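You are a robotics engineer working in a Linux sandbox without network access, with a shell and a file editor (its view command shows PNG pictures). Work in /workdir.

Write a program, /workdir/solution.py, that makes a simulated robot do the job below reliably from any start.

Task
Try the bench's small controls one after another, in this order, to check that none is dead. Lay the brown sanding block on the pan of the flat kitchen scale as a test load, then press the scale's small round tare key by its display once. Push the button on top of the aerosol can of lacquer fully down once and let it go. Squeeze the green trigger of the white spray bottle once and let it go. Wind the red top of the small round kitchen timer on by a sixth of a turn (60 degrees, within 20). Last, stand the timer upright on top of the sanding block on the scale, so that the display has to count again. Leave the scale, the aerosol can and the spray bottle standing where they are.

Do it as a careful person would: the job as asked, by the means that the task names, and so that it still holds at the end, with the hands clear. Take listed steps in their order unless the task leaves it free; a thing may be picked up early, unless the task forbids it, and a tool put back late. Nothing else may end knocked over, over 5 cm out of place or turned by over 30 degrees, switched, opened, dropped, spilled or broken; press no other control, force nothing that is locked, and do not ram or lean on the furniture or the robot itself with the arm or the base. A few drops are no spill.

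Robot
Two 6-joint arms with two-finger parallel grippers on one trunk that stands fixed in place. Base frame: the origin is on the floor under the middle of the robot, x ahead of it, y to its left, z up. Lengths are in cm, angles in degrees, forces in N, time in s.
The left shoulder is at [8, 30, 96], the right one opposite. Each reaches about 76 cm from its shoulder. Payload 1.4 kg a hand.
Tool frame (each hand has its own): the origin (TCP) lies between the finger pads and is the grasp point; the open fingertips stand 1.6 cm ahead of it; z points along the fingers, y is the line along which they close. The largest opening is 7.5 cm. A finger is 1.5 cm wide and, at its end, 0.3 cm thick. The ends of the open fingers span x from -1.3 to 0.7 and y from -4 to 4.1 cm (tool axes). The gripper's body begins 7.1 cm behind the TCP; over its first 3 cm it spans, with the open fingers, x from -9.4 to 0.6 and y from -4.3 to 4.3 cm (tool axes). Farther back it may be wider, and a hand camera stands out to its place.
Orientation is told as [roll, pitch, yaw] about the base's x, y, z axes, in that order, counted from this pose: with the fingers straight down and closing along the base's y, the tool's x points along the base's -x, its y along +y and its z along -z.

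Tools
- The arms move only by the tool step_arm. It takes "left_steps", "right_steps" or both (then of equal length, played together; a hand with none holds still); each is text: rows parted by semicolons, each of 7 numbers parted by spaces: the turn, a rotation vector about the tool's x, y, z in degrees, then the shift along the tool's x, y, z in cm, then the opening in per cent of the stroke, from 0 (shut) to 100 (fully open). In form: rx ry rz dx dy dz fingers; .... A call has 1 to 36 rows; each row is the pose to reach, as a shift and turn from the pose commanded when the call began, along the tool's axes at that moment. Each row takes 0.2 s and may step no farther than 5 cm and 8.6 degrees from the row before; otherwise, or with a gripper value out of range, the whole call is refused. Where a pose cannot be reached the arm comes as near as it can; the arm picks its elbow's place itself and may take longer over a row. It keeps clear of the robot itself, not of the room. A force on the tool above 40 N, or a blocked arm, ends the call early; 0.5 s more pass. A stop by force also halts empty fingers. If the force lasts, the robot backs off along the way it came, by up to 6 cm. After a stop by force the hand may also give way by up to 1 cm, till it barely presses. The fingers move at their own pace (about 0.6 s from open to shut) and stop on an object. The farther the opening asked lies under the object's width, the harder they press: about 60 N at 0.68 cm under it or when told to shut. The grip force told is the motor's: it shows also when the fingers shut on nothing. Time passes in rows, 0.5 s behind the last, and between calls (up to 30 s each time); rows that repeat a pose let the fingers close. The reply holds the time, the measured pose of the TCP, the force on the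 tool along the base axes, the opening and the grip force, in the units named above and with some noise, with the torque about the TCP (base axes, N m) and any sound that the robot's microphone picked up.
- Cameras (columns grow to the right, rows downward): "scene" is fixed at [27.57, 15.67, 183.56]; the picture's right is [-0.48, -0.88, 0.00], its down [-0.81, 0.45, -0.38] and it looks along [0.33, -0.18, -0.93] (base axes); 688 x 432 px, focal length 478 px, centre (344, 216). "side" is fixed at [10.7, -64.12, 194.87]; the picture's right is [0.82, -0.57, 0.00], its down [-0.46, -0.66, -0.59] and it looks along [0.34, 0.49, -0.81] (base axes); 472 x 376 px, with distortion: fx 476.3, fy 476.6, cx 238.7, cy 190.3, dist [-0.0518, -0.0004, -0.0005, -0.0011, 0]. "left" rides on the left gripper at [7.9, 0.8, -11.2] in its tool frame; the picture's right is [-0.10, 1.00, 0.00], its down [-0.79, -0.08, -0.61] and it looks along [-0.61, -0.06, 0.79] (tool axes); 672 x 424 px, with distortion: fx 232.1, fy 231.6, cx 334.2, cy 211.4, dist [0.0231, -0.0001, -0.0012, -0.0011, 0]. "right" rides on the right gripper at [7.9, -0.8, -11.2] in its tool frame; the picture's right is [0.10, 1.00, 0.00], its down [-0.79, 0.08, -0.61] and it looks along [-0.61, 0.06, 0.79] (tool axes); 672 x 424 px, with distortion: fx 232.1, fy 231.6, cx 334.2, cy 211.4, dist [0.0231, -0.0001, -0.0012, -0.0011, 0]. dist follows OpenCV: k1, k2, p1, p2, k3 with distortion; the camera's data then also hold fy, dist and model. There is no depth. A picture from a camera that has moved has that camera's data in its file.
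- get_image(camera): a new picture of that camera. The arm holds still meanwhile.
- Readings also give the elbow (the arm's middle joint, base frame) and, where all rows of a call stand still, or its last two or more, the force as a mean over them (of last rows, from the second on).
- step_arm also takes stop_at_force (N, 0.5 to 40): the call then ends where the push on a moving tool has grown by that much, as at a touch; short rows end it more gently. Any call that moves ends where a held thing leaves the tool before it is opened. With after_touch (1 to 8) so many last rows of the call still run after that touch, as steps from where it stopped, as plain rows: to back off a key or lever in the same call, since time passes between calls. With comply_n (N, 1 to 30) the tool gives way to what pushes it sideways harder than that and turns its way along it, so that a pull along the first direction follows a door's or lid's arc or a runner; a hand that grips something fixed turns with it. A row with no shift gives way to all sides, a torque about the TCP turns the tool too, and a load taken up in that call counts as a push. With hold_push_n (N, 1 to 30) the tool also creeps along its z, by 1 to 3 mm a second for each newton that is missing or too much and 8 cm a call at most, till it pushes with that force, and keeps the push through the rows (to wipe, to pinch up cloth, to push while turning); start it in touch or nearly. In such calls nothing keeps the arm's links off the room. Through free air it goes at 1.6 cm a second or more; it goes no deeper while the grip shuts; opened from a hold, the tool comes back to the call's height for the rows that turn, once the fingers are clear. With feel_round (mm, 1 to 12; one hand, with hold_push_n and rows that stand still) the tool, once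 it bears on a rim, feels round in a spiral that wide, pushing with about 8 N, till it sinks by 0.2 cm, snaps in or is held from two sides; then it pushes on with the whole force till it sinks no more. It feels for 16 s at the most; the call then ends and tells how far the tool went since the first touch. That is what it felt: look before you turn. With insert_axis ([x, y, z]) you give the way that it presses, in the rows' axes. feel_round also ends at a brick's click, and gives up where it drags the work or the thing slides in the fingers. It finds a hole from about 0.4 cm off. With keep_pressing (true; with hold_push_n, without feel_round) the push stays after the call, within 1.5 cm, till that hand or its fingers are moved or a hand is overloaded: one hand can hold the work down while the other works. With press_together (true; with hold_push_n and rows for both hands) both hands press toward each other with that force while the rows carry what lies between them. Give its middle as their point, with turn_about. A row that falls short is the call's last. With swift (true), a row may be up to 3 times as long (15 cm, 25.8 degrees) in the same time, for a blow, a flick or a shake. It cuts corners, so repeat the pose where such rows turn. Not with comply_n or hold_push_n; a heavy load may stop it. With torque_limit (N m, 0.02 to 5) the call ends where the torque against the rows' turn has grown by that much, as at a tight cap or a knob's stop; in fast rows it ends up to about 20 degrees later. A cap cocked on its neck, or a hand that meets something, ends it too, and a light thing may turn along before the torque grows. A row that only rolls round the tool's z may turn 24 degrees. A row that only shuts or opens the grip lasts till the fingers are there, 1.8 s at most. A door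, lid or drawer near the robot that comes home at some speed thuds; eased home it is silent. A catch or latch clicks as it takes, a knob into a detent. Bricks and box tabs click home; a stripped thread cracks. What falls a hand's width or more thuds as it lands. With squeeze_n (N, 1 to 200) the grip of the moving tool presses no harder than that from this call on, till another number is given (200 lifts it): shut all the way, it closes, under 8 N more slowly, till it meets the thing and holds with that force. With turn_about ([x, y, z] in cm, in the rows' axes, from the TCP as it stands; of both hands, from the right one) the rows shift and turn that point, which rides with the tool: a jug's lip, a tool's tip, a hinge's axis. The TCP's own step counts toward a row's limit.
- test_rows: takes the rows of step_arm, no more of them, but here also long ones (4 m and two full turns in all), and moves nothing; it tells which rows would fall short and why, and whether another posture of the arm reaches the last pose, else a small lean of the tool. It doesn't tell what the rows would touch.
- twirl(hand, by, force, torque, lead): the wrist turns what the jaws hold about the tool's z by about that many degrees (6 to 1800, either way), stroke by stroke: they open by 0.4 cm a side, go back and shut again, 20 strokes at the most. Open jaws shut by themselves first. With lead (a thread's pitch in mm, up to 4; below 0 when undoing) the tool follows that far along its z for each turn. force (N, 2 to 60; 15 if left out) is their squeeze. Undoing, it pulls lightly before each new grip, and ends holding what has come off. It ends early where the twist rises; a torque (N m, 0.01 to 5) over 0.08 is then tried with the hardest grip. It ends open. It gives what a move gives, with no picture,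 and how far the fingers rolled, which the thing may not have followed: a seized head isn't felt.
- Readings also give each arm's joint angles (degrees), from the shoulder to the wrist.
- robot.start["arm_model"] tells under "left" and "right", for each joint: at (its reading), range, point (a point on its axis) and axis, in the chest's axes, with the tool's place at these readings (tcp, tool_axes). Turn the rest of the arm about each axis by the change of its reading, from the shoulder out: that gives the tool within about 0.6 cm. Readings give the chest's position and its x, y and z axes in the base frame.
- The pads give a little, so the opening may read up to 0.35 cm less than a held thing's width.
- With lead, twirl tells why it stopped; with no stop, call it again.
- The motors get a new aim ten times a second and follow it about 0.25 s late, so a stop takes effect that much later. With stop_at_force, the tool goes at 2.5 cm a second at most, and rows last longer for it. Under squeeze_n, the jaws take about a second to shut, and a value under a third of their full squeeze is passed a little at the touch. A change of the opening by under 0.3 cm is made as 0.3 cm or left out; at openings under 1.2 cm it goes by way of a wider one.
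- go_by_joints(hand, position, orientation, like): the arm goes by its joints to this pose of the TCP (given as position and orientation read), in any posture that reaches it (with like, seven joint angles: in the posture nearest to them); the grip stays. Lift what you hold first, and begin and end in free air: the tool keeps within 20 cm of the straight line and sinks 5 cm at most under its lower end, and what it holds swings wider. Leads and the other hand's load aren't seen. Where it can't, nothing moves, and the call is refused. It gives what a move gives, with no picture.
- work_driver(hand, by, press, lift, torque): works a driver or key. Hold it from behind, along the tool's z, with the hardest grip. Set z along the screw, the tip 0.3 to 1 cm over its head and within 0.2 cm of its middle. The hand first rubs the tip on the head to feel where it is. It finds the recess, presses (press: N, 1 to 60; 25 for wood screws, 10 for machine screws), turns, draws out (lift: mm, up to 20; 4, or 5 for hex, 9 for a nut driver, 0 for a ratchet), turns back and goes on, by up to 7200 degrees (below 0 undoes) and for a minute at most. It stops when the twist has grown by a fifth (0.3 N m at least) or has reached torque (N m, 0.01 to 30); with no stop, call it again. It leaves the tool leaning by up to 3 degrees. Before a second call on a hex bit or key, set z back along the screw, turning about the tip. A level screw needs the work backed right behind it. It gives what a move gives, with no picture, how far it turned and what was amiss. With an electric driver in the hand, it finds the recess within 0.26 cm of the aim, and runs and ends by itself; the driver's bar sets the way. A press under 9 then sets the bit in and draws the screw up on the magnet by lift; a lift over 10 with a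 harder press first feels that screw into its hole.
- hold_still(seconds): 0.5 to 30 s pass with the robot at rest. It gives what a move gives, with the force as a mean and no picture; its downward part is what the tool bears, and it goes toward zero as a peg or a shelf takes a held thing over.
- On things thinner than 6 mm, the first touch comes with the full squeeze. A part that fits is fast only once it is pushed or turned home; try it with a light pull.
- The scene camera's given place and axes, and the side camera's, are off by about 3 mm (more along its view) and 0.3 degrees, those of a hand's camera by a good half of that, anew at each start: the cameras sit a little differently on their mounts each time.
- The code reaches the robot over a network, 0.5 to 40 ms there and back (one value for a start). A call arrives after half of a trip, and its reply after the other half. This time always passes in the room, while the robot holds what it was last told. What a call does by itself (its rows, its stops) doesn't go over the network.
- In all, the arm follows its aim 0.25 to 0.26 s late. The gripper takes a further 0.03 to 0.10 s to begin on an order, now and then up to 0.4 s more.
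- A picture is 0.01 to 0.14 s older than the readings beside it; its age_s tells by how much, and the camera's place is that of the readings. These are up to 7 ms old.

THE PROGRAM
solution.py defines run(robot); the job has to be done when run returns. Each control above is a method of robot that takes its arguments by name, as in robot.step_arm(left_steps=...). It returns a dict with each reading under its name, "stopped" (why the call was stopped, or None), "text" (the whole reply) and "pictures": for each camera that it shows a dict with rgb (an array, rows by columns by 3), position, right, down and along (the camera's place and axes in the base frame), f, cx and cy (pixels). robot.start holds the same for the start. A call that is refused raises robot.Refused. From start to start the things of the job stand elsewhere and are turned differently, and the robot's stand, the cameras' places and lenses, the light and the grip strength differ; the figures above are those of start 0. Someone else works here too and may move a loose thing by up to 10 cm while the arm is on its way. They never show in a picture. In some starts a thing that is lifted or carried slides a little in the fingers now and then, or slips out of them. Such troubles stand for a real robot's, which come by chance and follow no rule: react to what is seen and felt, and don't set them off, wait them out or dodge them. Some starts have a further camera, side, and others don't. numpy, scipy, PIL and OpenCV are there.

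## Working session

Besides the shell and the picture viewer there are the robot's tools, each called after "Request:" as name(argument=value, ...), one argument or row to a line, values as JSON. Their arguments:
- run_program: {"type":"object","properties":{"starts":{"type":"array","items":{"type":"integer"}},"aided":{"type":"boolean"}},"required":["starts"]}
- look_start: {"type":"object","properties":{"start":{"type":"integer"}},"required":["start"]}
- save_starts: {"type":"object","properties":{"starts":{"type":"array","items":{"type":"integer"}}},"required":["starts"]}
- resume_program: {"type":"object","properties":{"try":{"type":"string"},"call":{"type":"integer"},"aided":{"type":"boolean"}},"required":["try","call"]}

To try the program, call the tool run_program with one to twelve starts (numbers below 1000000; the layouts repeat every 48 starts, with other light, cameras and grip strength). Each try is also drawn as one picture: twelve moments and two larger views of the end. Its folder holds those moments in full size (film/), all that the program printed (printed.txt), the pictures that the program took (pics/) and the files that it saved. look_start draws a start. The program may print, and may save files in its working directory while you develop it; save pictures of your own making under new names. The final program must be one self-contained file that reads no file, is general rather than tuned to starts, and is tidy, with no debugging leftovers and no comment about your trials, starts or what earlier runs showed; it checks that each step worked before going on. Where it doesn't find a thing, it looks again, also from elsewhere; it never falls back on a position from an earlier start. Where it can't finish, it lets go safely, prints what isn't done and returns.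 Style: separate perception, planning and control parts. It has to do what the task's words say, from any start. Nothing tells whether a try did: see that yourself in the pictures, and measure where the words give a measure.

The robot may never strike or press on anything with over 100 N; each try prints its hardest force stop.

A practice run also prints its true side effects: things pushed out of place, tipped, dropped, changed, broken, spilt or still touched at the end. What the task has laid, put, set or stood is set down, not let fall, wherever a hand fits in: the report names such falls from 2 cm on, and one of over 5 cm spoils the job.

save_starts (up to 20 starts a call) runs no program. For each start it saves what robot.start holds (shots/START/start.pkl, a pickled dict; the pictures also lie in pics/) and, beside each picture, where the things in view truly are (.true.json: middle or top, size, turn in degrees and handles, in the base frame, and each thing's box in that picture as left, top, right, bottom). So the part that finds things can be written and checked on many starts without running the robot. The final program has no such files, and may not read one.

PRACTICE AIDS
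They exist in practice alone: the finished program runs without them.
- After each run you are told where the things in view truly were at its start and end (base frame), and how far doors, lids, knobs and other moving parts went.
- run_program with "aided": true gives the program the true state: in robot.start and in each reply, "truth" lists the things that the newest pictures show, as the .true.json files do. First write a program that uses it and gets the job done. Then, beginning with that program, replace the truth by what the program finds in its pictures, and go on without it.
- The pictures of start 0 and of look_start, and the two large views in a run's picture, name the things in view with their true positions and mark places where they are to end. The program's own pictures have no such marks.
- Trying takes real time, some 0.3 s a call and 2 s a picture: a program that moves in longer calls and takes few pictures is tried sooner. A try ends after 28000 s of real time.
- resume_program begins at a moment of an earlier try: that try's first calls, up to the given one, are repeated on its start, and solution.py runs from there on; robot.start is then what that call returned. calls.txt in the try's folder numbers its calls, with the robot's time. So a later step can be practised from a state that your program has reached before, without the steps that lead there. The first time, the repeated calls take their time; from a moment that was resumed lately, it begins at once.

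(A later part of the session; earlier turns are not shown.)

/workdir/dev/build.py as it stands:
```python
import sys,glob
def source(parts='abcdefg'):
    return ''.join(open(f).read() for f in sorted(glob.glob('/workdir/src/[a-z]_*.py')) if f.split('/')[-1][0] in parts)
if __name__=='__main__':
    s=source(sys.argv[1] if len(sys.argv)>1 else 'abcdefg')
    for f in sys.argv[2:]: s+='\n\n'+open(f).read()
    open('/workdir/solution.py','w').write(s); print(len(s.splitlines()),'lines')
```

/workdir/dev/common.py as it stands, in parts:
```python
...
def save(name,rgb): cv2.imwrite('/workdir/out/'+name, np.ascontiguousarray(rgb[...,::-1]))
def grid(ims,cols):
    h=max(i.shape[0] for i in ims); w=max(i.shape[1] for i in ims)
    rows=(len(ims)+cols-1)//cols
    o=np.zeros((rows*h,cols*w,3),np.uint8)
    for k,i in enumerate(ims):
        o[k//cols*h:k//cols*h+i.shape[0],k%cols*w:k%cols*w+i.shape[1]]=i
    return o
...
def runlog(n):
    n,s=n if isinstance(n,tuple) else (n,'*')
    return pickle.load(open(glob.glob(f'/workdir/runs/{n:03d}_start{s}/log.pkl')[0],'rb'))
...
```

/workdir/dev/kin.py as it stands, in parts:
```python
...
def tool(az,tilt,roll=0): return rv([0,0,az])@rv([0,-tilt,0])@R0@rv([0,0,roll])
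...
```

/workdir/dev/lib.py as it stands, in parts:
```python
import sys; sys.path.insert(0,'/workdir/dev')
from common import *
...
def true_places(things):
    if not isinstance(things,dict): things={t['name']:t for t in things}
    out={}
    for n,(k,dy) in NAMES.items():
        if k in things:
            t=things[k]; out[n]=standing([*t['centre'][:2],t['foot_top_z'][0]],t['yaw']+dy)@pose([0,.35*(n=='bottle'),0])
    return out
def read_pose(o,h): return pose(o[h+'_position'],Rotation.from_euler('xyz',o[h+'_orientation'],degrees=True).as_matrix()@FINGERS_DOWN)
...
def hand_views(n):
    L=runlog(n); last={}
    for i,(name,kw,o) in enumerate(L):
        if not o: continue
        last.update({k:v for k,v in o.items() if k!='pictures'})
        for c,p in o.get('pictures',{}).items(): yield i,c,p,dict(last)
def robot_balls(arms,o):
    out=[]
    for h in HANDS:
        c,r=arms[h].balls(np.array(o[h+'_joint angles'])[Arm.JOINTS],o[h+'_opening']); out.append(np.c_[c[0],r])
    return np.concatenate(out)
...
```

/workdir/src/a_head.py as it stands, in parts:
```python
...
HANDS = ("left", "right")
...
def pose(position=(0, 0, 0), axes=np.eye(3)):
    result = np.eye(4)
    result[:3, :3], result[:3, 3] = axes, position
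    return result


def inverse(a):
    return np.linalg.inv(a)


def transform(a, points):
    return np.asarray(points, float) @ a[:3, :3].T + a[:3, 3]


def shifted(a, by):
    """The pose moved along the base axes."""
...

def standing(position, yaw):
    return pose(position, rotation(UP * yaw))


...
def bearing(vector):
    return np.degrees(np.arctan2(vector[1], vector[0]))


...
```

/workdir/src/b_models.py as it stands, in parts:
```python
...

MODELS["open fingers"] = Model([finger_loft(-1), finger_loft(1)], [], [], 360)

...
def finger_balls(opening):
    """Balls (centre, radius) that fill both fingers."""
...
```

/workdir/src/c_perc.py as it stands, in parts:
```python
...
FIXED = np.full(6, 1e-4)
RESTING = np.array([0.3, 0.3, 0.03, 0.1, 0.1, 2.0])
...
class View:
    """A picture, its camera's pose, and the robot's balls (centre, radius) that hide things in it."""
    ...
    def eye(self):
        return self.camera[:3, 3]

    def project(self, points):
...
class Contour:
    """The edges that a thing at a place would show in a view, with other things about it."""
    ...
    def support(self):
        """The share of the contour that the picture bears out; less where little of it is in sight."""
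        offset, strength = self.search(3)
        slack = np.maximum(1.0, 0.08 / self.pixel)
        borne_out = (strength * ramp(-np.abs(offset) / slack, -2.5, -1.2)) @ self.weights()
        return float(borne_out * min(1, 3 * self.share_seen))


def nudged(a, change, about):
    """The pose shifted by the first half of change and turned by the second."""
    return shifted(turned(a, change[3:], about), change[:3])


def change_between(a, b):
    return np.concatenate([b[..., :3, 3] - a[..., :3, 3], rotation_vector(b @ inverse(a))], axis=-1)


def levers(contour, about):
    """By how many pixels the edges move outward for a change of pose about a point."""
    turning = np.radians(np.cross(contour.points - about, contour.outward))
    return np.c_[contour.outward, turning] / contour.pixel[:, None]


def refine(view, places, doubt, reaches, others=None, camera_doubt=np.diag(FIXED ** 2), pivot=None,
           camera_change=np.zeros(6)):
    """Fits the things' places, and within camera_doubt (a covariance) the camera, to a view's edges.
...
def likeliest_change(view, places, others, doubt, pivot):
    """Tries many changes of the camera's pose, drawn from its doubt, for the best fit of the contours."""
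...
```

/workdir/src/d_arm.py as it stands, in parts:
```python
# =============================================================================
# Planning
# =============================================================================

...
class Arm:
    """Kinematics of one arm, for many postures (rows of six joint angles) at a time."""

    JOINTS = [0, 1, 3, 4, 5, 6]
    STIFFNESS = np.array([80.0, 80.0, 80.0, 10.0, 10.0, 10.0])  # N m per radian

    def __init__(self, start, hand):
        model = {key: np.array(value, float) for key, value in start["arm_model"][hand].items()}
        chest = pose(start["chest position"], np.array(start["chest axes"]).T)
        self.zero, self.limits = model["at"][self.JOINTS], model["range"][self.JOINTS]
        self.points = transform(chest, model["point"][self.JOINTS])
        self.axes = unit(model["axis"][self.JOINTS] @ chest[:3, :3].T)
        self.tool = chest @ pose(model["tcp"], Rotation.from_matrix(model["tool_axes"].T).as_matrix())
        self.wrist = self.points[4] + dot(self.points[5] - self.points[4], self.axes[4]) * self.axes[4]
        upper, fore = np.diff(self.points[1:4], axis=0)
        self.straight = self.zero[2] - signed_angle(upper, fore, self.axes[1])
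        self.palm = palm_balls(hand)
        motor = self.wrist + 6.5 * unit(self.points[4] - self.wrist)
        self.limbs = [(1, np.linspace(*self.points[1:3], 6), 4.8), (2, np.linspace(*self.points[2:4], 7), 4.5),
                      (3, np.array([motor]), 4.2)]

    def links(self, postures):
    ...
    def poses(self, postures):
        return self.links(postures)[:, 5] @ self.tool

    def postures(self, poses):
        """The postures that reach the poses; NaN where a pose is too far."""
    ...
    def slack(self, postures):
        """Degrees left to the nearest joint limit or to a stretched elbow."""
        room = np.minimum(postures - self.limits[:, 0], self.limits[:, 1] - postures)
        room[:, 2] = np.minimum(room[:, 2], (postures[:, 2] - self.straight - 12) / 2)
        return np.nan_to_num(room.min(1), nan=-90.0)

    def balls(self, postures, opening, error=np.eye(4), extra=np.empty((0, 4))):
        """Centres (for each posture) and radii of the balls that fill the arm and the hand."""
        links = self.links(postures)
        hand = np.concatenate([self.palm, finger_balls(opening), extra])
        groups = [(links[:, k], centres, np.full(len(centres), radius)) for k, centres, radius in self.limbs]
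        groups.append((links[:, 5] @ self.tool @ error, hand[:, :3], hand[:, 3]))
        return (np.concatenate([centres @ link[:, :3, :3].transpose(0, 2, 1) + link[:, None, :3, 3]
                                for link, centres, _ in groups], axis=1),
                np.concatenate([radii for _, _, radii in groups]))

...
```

```bash
cd /workdir; cat runs/013_*/out.txt | cut -c1-230 | tail -22;  cat runs/010_*/out.txt | cut -c1-200 | sed -n 1,14p
```

```text
servo [ 59.2 -23.  102.2] err [ 0.1 -0.  -0.2] q [ 8.6 37.5 50.8 53.7 95.5  6.8]
r 12.0 at [ 59.2 -23.  102. ] lag [0.6 0.1 2. ] [ 0.3 -3.4 -0.2] F [-2.9, 0.0, 2.3] op 0.0 39.4  [-0.0, [60.0, -23.0, 89.0], 0, array([ 0. , -1.2, -1.2, -1.1,  0.3,  0. ])]
r 13.2 at [ 59.2 -23.  101.9] lag [1.3 0.1 3.1] [ 0.6 -6.1 -0.2] F [3.7, -0.3, 7.5] op 0.0 38.8  [0.02, [60.0, -23.0, 89.0], 0, array([ 0. , -1.9, -1.5, -2.6,  0.4,  0. ])]
r 14.3 at [ 59.2 -23.  101.9] lag [1.6 0.2 3.7] [ 0.8 -7.4 -0.2] F [-4.0, -0.9, 3.6] op 0.0 39.4  [-0.0, [60.0, -23.0, 89.0], 0, array([ 0. , -2.4, -1.5, -3.5,  0.4,  0. ])]
r 15.4 at [ 59.2 -23.  101.8] lag [1.9 0.2 4.2] [ 0.9 -8.4 -0.2] F [-4.4, -0.2, 3.8] op 0.0 39.2 {'heard': 'click'} [0.03, [60.0, -23.0, 89.0], 0, array([ 0. , -2.5, -2.2, -3.8,  0.3,  0. ])]
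r 16.6 at [ 59.2 -23.  101.7] lag [2.3 0.3 4.6] [ 1.2 -9.8 -0.2] F [4.3, 1.0, 11.0] op 0.0 38.9 {'heard': 'click'} [0.17, [60.0, -23.0, 89.0], 0, array([ 0. , -3.1, -1.6, -5.2,  0.4,  0. ])]
r 17.7 at [ 59.2 -23.  101.6] lag [2.6 0.3 5.2] [  1.3 -11.1  -0.3] F [0.7, 0.2, 9.5] op 0.0 39.4  [0.17, [60.0, -23.0, 89.0], 0, array([ 0. , -3.5, -1.8, -5.9,  0.3,  0. ])]
r 18.9 at [ 59.2 -23.  101.6] lag [3.  0.3 5.6] [  1.6 -12.3  -0.2] F [-4.0, -0.7, 7.9] op 0.0 39.5  [0.16, [60.0, -23.0, 89.0], 0, array([ 0. , -3.9, -2.1, -6.3,  0.3,  0. ])]
r 20.0 at [ 59.2 -22.9 101.5] lag [3.4 0.4 6.1] [  1.6 -13.4  -0.2] F [3.1, 1.0, 11.5] op 0.0 39.3  [0.25, [60.0, -23.0, 89.0], 0, array([ 0. , -4.1, -2.6, -6.9,  0.4,  0. ])]
r 21.1 at [ 59.1 -23.  101.4] lag [3.7 0.4 6.5] [  1.8 -14.2  -0.1] F [-5.2, -0.2, 8.4] op 0.0 39.2  [0.25, [60.0, -23.0, 89.0], 0, array([ 0. , -3.9, -3.5, -6.7,  0.4,  0. ])]
r 22.3 at [ 59.1 -23.  101.3] lag [4.1 0.5 6.9] [  1.9 -15.6  -0.3] F [2.5, 0.3, 13.9] op 0.0 38.3  [0.3, [60.0, -23.0, 89.0], 0, array([ 0. , -4.5, -3.3, -7.9,  0.4,  0. ])]
r 23.4 at [ 59.  -23.  101.2] lag [4.4 0.5 7.4] [  2.1 -16.8  -0.3] F [-2.2, 0.0, 11.0] op 0.0 39.2  [0.3, [60.0, -23.0, 89.0], 0, array([-0.1, -5. , -3.4, -8.6,  0.5,  0. ])]
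r 24.6 at [ 59.  -22.9 101.2] lag [4.8 0.6 7.8] [  2.2 -18.1  -0.2] F [0.5, 1.0, 15.0] op 0.0 39.7  [0.3, [60.0, -23.0, 89.0], 0, array([ 0. , -5.4, -3.5, -9.4,  0.5, -0.1])]
r 25.7 at [ 59.  -23.  101.2] lag [5.2 0.6 8.3] [  2.4 -19.4  -0.1] F [1.2, 1.3, 15.3] op 0.0 38.9  [0.3, [60.0, -23.0, 89.0], 0, array([  0. ,  -5.7,  -3.8, -10.1,   0.5,  -0.1])]
r 26.8 at [ 59.  -23.  101.1] lag [5.6 0.7 8.7] [  2.5 -20.7  -0.2] F [-3.7, 0.4, 13.4] op 0.0 39.5  [0.3, [60.0, -23.0, 89.0], 0, array([  0. ,  -6.1,  -3.9, -10.8,   0.5,  -0.1])]
r 27.9 at [ 59.  -22.9 101.1] lag [6.  0.8 9.2] [  2.8 -21.8  -0.1] F [1.5, 0.2, 18.1] op 0.0 40.0  [0.3, [60.0, -23.0, 89.0], 0, array([  0. ,  -6.2,  -4.6, -11. ,   0.6,   0. ])]
r 29.1 at [ 59.  -23.  101.1] lag [6.4 0.8 9.5] [  2.8 -23.1  -0.3] F [-4.5, -0.1, 14.9] op 0.0 39.8  [0.3, [60.0, -23.0, 89.0], 0, array([  0. ,  -6.8,  -4.5, -12. ,   0.6,  -0.1])]
r 30.6 at [ 59.2 -23.  103.2] lag [ 0.  -0.  -0.1] [0.  0.3 0. ] F [-2.5, -0.8, -1.7] op 0.0 39.7  [-0.0, [60.0, -23.0, 89.0], 0, array([-0.1,  0.6, -1. ,  0.7, -0.1,  0. ])]
servo [65.3 30.  86.3] err [-0.   0.1  0.1] q [-0.5 49.5 67.9 20.9 89.7  4.6]
l 8.5 at [65.5 30.1 86.5] lag [-0.   0.2  0.4] [-0.1 -0.1 -0.1] F [-0.7, 0.4, 1.6] op 6.08 35.5  ('dial', 0.0, 'yaw', -103.0, [65.3, 30.0, 81.7], 0)
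l 10.4 at [65.4 30.2 86.3] lag [2.4 0.1 3.4] [ 0.  -6.7  0. ] F [0.7, 0.2, 5.5] op 6.08 36.0  ('dial', -0.0, 'yaw', -103.0, [65.3, 30.0, 81.7], 0)
l 12.2 at [65.2 30.1 86.2] lag [ 2.1 -0.   3.3] [ 0.6 -6.6  0.1] F [-6.6, -1.3, 2.8] op 6.08 36.3  ('dial', 9.1, 'yaw', -109.0, [65.2, 29.8, 81.7], 0)
l 13.9 at [65.2 30.2 86.2] lag [1.9 0.  3.1] [ 0.5 -6.  -0.2] F [-8.5, -1.0, 4.1] op 6.08 35.7  ('dial', 23.8, 'yaw', -109.0, [65.2, 29.8, 81.8], 1)
l 15.8 at [65.3 30.2 86.5] lag [-0.1  0.1  0. ] [0.5 0.3 0.2] F [-2.4, -1.2, 0.1] op 6.08 36.1  ('dial', 24.4, 'yaw', -109.0, [65.3, 29.8, 81.8], 1)
l 17.4 at [65.4 30.1 86.5] lag [-0.1  0.1  0. ] [0.5 0.2 0.3] F [0.9, 0.4, 0.3] op 7.49 0.0  ('dial', 24.1, 'yaw', -109.0, [65.3, 29.8, 81.7], 0)
l 18.7 at [62.6 31.7 91.6] lag [ 0.  -0.1 -0.6] [0.1 0.6 0.2] F [1.8, -1.0, -0.8] op 7.49 0.2  ('dial', 24.0, 'yaw', -109.0, [65.3, 29.8, 81.7], 0)
servo [65.3 29.8 86.3] err [0.  0.1 0. ] q [-0.4 49.4 68.2 20.4 89.5  4.8]
l 26.7 at [65.4 29.8 86.2] lag [-0.2  0.2  0.3] [-0.2 -0.  -0.2] F [-6.2, -0.2, 0.1] op 6.08 35.0  ('dial', 23.2, 'yaw', -109.0, [65.3, 29.9, 81.7], 0)
l 28.7 at [65.2 30.  85.9] lag [5.  0.1 6.5] [ -0.1 -13.6   0.1] F [0.0, -0.2, 8.8] op 6.08 34.8  ('dial', 23.1, 'yaw', -109.0, [65.3, 29.8, 81.7], 0)
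l 30.4 at [65.2 30.1 85.8] lag [4.7 0.2 6.3] [  0.4 -13.    0.2] F [-5.4, -0.7, 8.4] op 6.08 35.3  ('dial', 37.3, 'yaw', -109.0, [65.3, 29.8, 81.7], 0)
l 32.1 at [65.1 30.2 85.8] lag [4.2 0.1 6. ] [  0.6 -12.2  -0.5] F [-6.2, -0.8, 8.1] op 6.08 35.1  ('dial', 52.5, 'yaw', -109.0, [65.3, 29.8, 81.7], 0)
l 34.1 at [65.2 30.1 86.3] lag [-0.2  0.3  0.1] [1.1 0.2 0.3] F [-4.1, -0.1, 0.5] op 6.08 34.8  ('dial', 52.5, 'yaw', -110.0, [65.2, 29.8, 81.8], 1)
```

```bash
cd /workdir; export OMP_NUM_THREADS=1 OPENBLAS_NUM_THREADS=1
git init -q 2>/dev/null; mv src/c_perc.py src/d_perc.py; mv src/d_arm.py src/c_arm.py
python3 - <<'E'
import re
s=open('/workdir/src/c_arm.py').read()
s=s.replace('# Planning\n','# Model of an arm\n')
s=s.replace('''    """Kinematics of one arm, for many postures (rows of six joint angles) at a time."""
''','''    """Kinematics of one arm, for many postures (rows of six joint angles) at a time.

    The true posture is the motors' reading plus offsets, which are learnt from the hand's camera.
    """
''')
s=s.replace('''        self.limbs = [(1, np.linspace(*self.points[1:3], 6), 4.8), (2, np.linspace(*self.points[2:4], 7), 4.5),
                      (3, np.array([motor]), 4.2)]
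''','''        self.limbs = [(1, np.linspace(*self.points[1:3], 6)[2:], 4.8),
                      (2, np.linspace(*self.points[2:4], 7), 4.5), (3, np.array([motor]), 4.2)]
        shifts = self.jacobian(self.zero, self.tool[:3, 3])[:3]
        self.offsets = np.zeros(6)
        self.doubt = np.linalg.inv(np.eye(6) / 5.0 ** 2 + shifts.T @ shifts / 0.7 ** 2)  # of the offsets
''')
s=s.replace('''        room = np.minimum(postures - self.limits[:, 0], self.limits[:, 1] - postures)
        room[:, 2] = np.minimum(room[:, 2], (postures[:, 2] - self.straight - 12) / 2)
''','''        read = postures - self.offsets
        room = np.minimum(read - self.limits[:, 0], self.limits[:, 1] - read)
        room[:, 2] = np.minimum(room[:, 2], (np.minimum(read, postures)[:, 2] - self.straight - 12) / 2)
''')
a=s.index('    def balls(')
s=s[:a]+'''    def balls(self, postures, opening):
        """Centres (for each posture) and radii of the balls that fill the arm, the palm and last the fingers."""
        links = self.links(postures)
        hand = np.concatenate([self.palm, finger_balls(round(opening, 1))])
        groups = [(links[:, k], centres, np.full(len(centres), radius)) for k, centres, radius in self.limbs]
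        groups.append((links[:, 5] @ self.tool, hand[:, :3], hand[:, 3]))
        return (np.concatenate([transform(link, centres) for link, centres, _ in groups], axis=1),
                np.concatenate([radii for _, _, radii in groups]))

    def jacobian(self, posture, at):
        """How a point on the hand shifts, and the hand turns, for a degree of each joint."""
        links = self.links(posture)[0]
        axes = (links[:, :3, :3] @ self.axes[..., None])[..., 0]
        points = (links[:, :3, :3] @ self.points[..., None])[..., 0] + links[:, :3, 3]
        return np.c_[np.radians(np.cross(axes, at - points)), axes].T

    def strain(self, posture, force, at):
        """How far past a posture the soft joints must be commanded to exert a force at a point."""
        torque = np.degrees(force @ self.jacobian(posture, at)[:3]) / 100
        return np.degrees(torque / self.STIFFNESS)

    def pose_doubt(self, posture):
        """Covariance of the hand's true pose."""
        jacobian = self.jacobian(posture, self.poses(posture)[0, :3, 3])
        return jacobian @ (self.doubt + np.diag(self.WANDER ** 2)) @ jacobian.T

    def learn(self, posture, seen, doubt):
        """Corrects the offsets: the hand, thought to be in this posture, was seen at a pose."""
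        for _ in range(3):
            thought = self.poses(posture)[0]
            undo = np.linalg.pinv(self.jacobian(posture, thought[:3, 3]), rcond=0.01)
            step = undo @ change_between(thought, seen)
            posture, self.offsets = posture + step, self.offsets + step
        self.doubt = undo @ doubt @ undo.T


'''
s=s.replace('''10.0, 10.0, 10.0])  # N m per radian
''','''10.0, 10.0, 10.0])  # N m per radian
    WANDER = np.array([0.25, 0.25, 0.35, 0.5, 0.5, 0.5])        # of the offsets, from one look to the next
''')
open('/workdir/src/c_arm.py','w').write(s)

p=open('/workdir/src/d_perc.py').read()
a=p.index('def nudged('); b=p.index('def levers(')
moved=p[a:b]; p=p[:a]+p[b:]
open('/workdir/src/d_perc.py','w').write(p)
h=open('/workdir/src/a_head.py').read()
h=h.replace('def standing(',moved+'def standing(')
h=h.replace('''def transform(a, points):
    return np.asarray(points, float) @ a[:3, :3].T + a[:3, 3]
''','''def transform(a, points):
    """Points carried by a pose; or a list of points, by each of a list of poses."""
    shift = a[:3, 3] if a.ndim == 2 else a[:, None, :3, 3]
    return np.asarray(points, float) @ np.swapaxes(a[..., :3, :3], -1, -2) + shift
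''')
open('/workdir/src/a_head.py','w').write(h)
E
cat > /tmp/q.py <<'E'
import sys; sys.path.insert(0,'/workdir/dev')
from lib import *
ims=[]
for s in (0,9,23):
    L=runlog((14,s)); st=L[0][2]; T=true_places(st['truth']); arms={h:Arm(st,h) for h in HANDS}
    mounts={}
    for h in HANDS:
        H=read_pose(st,h); v=View(st['pictures'][h]); refine(v,{'open fingers':H},FIXED,(10,6,4,3,3),camera_doubt=np.eye(6)*.17**2); mounts[h]=inverse(H)@v.camera
    for i,c,p,o in hand_views((14,s)):
        if c not in HANDS or i==0: continue
        A=arms[c]; q=np.array(o[c+'_joint angles'])[Arm.JOINTS]+A.offsets; H=A.poses(q)[0]
        bs=[]
        for h in HANDS:
            cc,r=arms[h].balls(np.array(o[h+'_joint angles'])[Arm.JOINTS]+arms[h].offsets,7.5); bs.append(np.c_[cc[0],r])
        v=View(p,H@mounts[c],np.concatenate(bs)); D=A.pose_doubt(q)
        seen={n:P for n,P in T.items() if Contour(v,n,P,T).share_seen>.2}
        ch=likeliest_change(v,seen,T,D,H[:3,3])
        f,left=refine(v,seen,RESTING,(8,5,3,3),T,D,H[:3,3],ch)
        H2=v.camera@inverse(mounts[c]); A.learn(q,H2,left)
        if s==9: print(i,c[0],change_between(H,H2),A.offsets.round(1),' '.join('%s %.2f'%(n[:2],Contour(v,n,f[n],T).support()) for n in f))
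        if 'timer' in f and np.linalg.norm(v.eye-f['timer'][:3,3])<26 and len(ims)<20:
            b=bearing(transform(inverse(f['timer']),v.eye))
            th=np.radians(b+np.arange(-90,90,.5)); z=np.arange(6,0,-.03)
            P=np.stack(np.broadcast_arrays(3.05*np.cos(th)[None],3.05*np.sin(th)[None],z[:,None]),-1)
            uv=v.project(transform(f['timer'],P.reshape(-1,3))).reshape(P.shape[:2]+(2,)).astype(np.float32)
            im=cv2.remap(p['rgb'],uv[...,0],uv[...,1],cv2.INTER_CUBIC); cv2.putText(im,'%d %d %d'%(s,b,np.linalg.norm(v.eye-f['timer'][:3,3])),(5,190),0,.5,(0,0,255)); ims.append(im)
save('z.png',grid(ims,4))
E
python3 /tmp/q.py
```

```text
3 l [-0.49 -0.15  0.    0.28  5.26 -1.92] [ 0.6  4.  -4.7  5.9  0.2 -1.4] bl 1.00 ti 0.63 sc 0.88 ca 0.81 st 0.77
6 l [ 0.34  0.57  0.    0.4   0.58 -0.42] [-0.2  5.1 -6.5  7.1 -0.  -2.6] bl 1.00 ti 0.76 sc 0.97 ca 0.80 st 0.78
9 l [ 0.11  0.05 -0.1   0.21  0.06 -0.02] [-0.3  5.5 -6.9  7.3  0.1 -2.7] bl 1.00 ti 0.69 sc 0.95 ca 0.94 bo 0.56 st 0.73
12 l [ 0.2  -0.1   0.22 -0.19 -0.69  0.08] [-0.2  5.4 -7.2  6.9  0.2 -2.6] bl 1.00 sc 0.92 bo 0.72
15 l [-0.21  0.43 -0.41  0.23  1.01  0.3 ] [-0.7  5.6 -6.7  7.2 -0.1 -2.7] bl 1.00 ti 0.78 sc 0.75 st 0.80
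18 l [ 0.03 -0.08  0.2  -0.17 -0.16 -0.48] [-0.6  5.5 -7.   7.4 -0.3 -3.1] bl 1.00 ti 0.71 sc 0.97 ca 0.78 st 0.79
21 l [ 0.07  0.22  0.22 -0.07 -0.06  0.5 ] [-0.8  5.4 -7.2  7.6 -0.2 -2.8] sc 0.77 ca 0.57 bo 0.50
24 l [ 0.15  0.19 -0.06  0.09  0.16 -0.51] [-1.2  5.7 -7.7  7.8 -0.7 -3.5] ti 0.85 sc 0.62 ca 0.70
27 l [-0.21 -0.05  0.12 -0.11  0.52  0.19] [-1.1  5.6 -7.9  8.4 -0.7 -3.1] sc 0.99 ca 0.73 bo 0.56
30 l [ 0.12 -0.54 -0.05 -0.14 -0.16 -0.33] [-0.6  5.9 -8.2  8.2 -0.7 -2.9] ti 0.66 ca 0.77
33 l [ 0.2  -0.15  0.14 -0.19 -0.55 -0.16] [-0.5  5.9 -8.4  7.8 -0.9 -2.9] ti 0.76
36 l [-0.08 -0.33 -0.11  0.14  0.42  0.01] [-0.1  6.1 -8.7  8.4 -0.5 -2.7] ti 0.74 ca 0.74
39 l [-0.33 -0.06 -0.36  0.44  1.06 -0.04] [ 0.3  6.  -7.7  8.4  0.2 -2.5] bl 1.00 ti 0.70 sc 0.80 ca 0.87 bo 0.73 st 0.71
42 r [-0.24 -0.16  0.37  1.77  1.31 -3.  ] [-2.   0.6 -1.3  1.8 -1.8  1.1] bl 0.93 ti 0.90 sc 0.73 bo 0.58 st 0.82
45 r [-0.27  0.32 -0.33  0.1   0.49  0.16] [-1.6  0.6 -0.4  1.3 -2.1  1.5] bl 0.92 sc 0.96 ca 0.33 bo 0.92 st 0.76
48 r [-0.11  0.14 -0.06 -0.1   0.14  0.11] [-1.4  0.7 -0.5  1.5 -2.   1.6] bl 0.94 sc 0.98 ca 0.69 st 0.84
51 r [-0.04  0.09 -0.04 -0.03  0.05 -0.01] [-1.3  0.8 -0.6  1.5 -2.   1.7] bl 0.86 sc 0.98 ca 0.72 st 0.84
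54 r [ 0.1  -0.17 -0.14 -0.06  0.17 -0.37] [-1.5  0.9 -0.5  1.5 -1.9  1.8] bl 1.00 ti 0.91 sc 0.96
57 r [ 0.05  0.18  0.17  0.01 -0.5   0.13] [-1.2  0.9 -0.7  1.3 -1.7  1.8] bl 0.85 ti 0.86 sc 0.97 ca 0.57 bo 0.55 st 0.78
60 r [-0.26  0.09 -0.2  -0.04  0.56  0.39] [-1.1  0.8 -0.5  1.6 -2.   1.8] bl 0.89 ti 0.88 st 0.82
63 r [ 0.06  0.17  0.16  0.4  -0.31  0.29] [-1.1  0.8 -0.6  1.3 -2.4  1.9] ti 0.89 ca 0.74
66 r [ 0.  0.  0.  0.  0. -0.] [-1.1  0.8 -0.6  1.3 -2.4  1.9] 
69 r [ 0.  0.  0.  0.  0. -0.] [-1.1  0.8 -0.6  1.3 -2.4  1.9] 
72 r [-0.09 -0.11  0.   -0.12  0.14 -0.27] [-1.1  0.8 -0.7  1.7 -2.2  2. ] ti 0.83 ca 0.86 bo 0.82
75 r [-0.15  0.06  0.04  0.23  0.15  0.02] [-1.1  0.6 -0.8  2.1 -2.3  2.2] ti 0.85 ca 0.84 bo 0.91
78 r [ 0.02  0.04 -0.08  0.17  0.01 -0.04] [-1.   0.6 -0.6  1.9 -2.2  2.4] ca 0.84 bo 0.84
81 r [ 0.05  0.02 -0.05  0.19  0.13 -0.04] [-1.   0.8 -0.7  2.  -2.2  2.6] bo 0.70
84 r [ 0.04 -0.03  0.02 -0.01 -0.34  0.01] [-1.1  0.8 -0.4  1.4 -2.3  2.6] ca 0.81 bo 0.72
87 r [-0.06  0.01 -0.06  0.12 -0.11  0.26] [-1.2  0.7 -0.2  1.1 -2.7  2.5] bl 0.53 ti 0.91 sc 0.68 ca 0.58 bo 0.82 st 0.83
90 r [-0.11 -0.15  0.05 -0.41  0.1  -0.22] [-1.2  0.5 -0.1  1.2 -2.3  2.2] ca 0.69 bo 0.72
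93 r [-0.07 -0.    0.08  0.14 -0.2   0.06] [-1.4  0.3 -0.1  1.3 -2.6  2.1] bl 0.93 ti 0.96 sc 0.99 ca 0.84 bo 0.84 st 0.77
96 r [ 0.  0.  0.  0. -0. -0.] [-1.4  0.3 -0.1  1.3 -2.6  2.1] 
99 r [ 0.  0. -0.  0.  0. -0.] [-1.4  0.3 -0.1  1.3 -2.6  2.1] 
104 r [ 0.  0.  0.  0. -0. -0.] [-1.4  0.3 -0.1  1.3 -2.6  2.1] 
109 r [ 0.  0.  0. -0.  0. -0.] [-1.4  0.3 -0.1  1.3 -2.6  2.1] 
114 r [ 0.  0.  0.  0.  0. -0.] [-1.4  0.3 -0.1  1.3 -2.6  2.1] 
```

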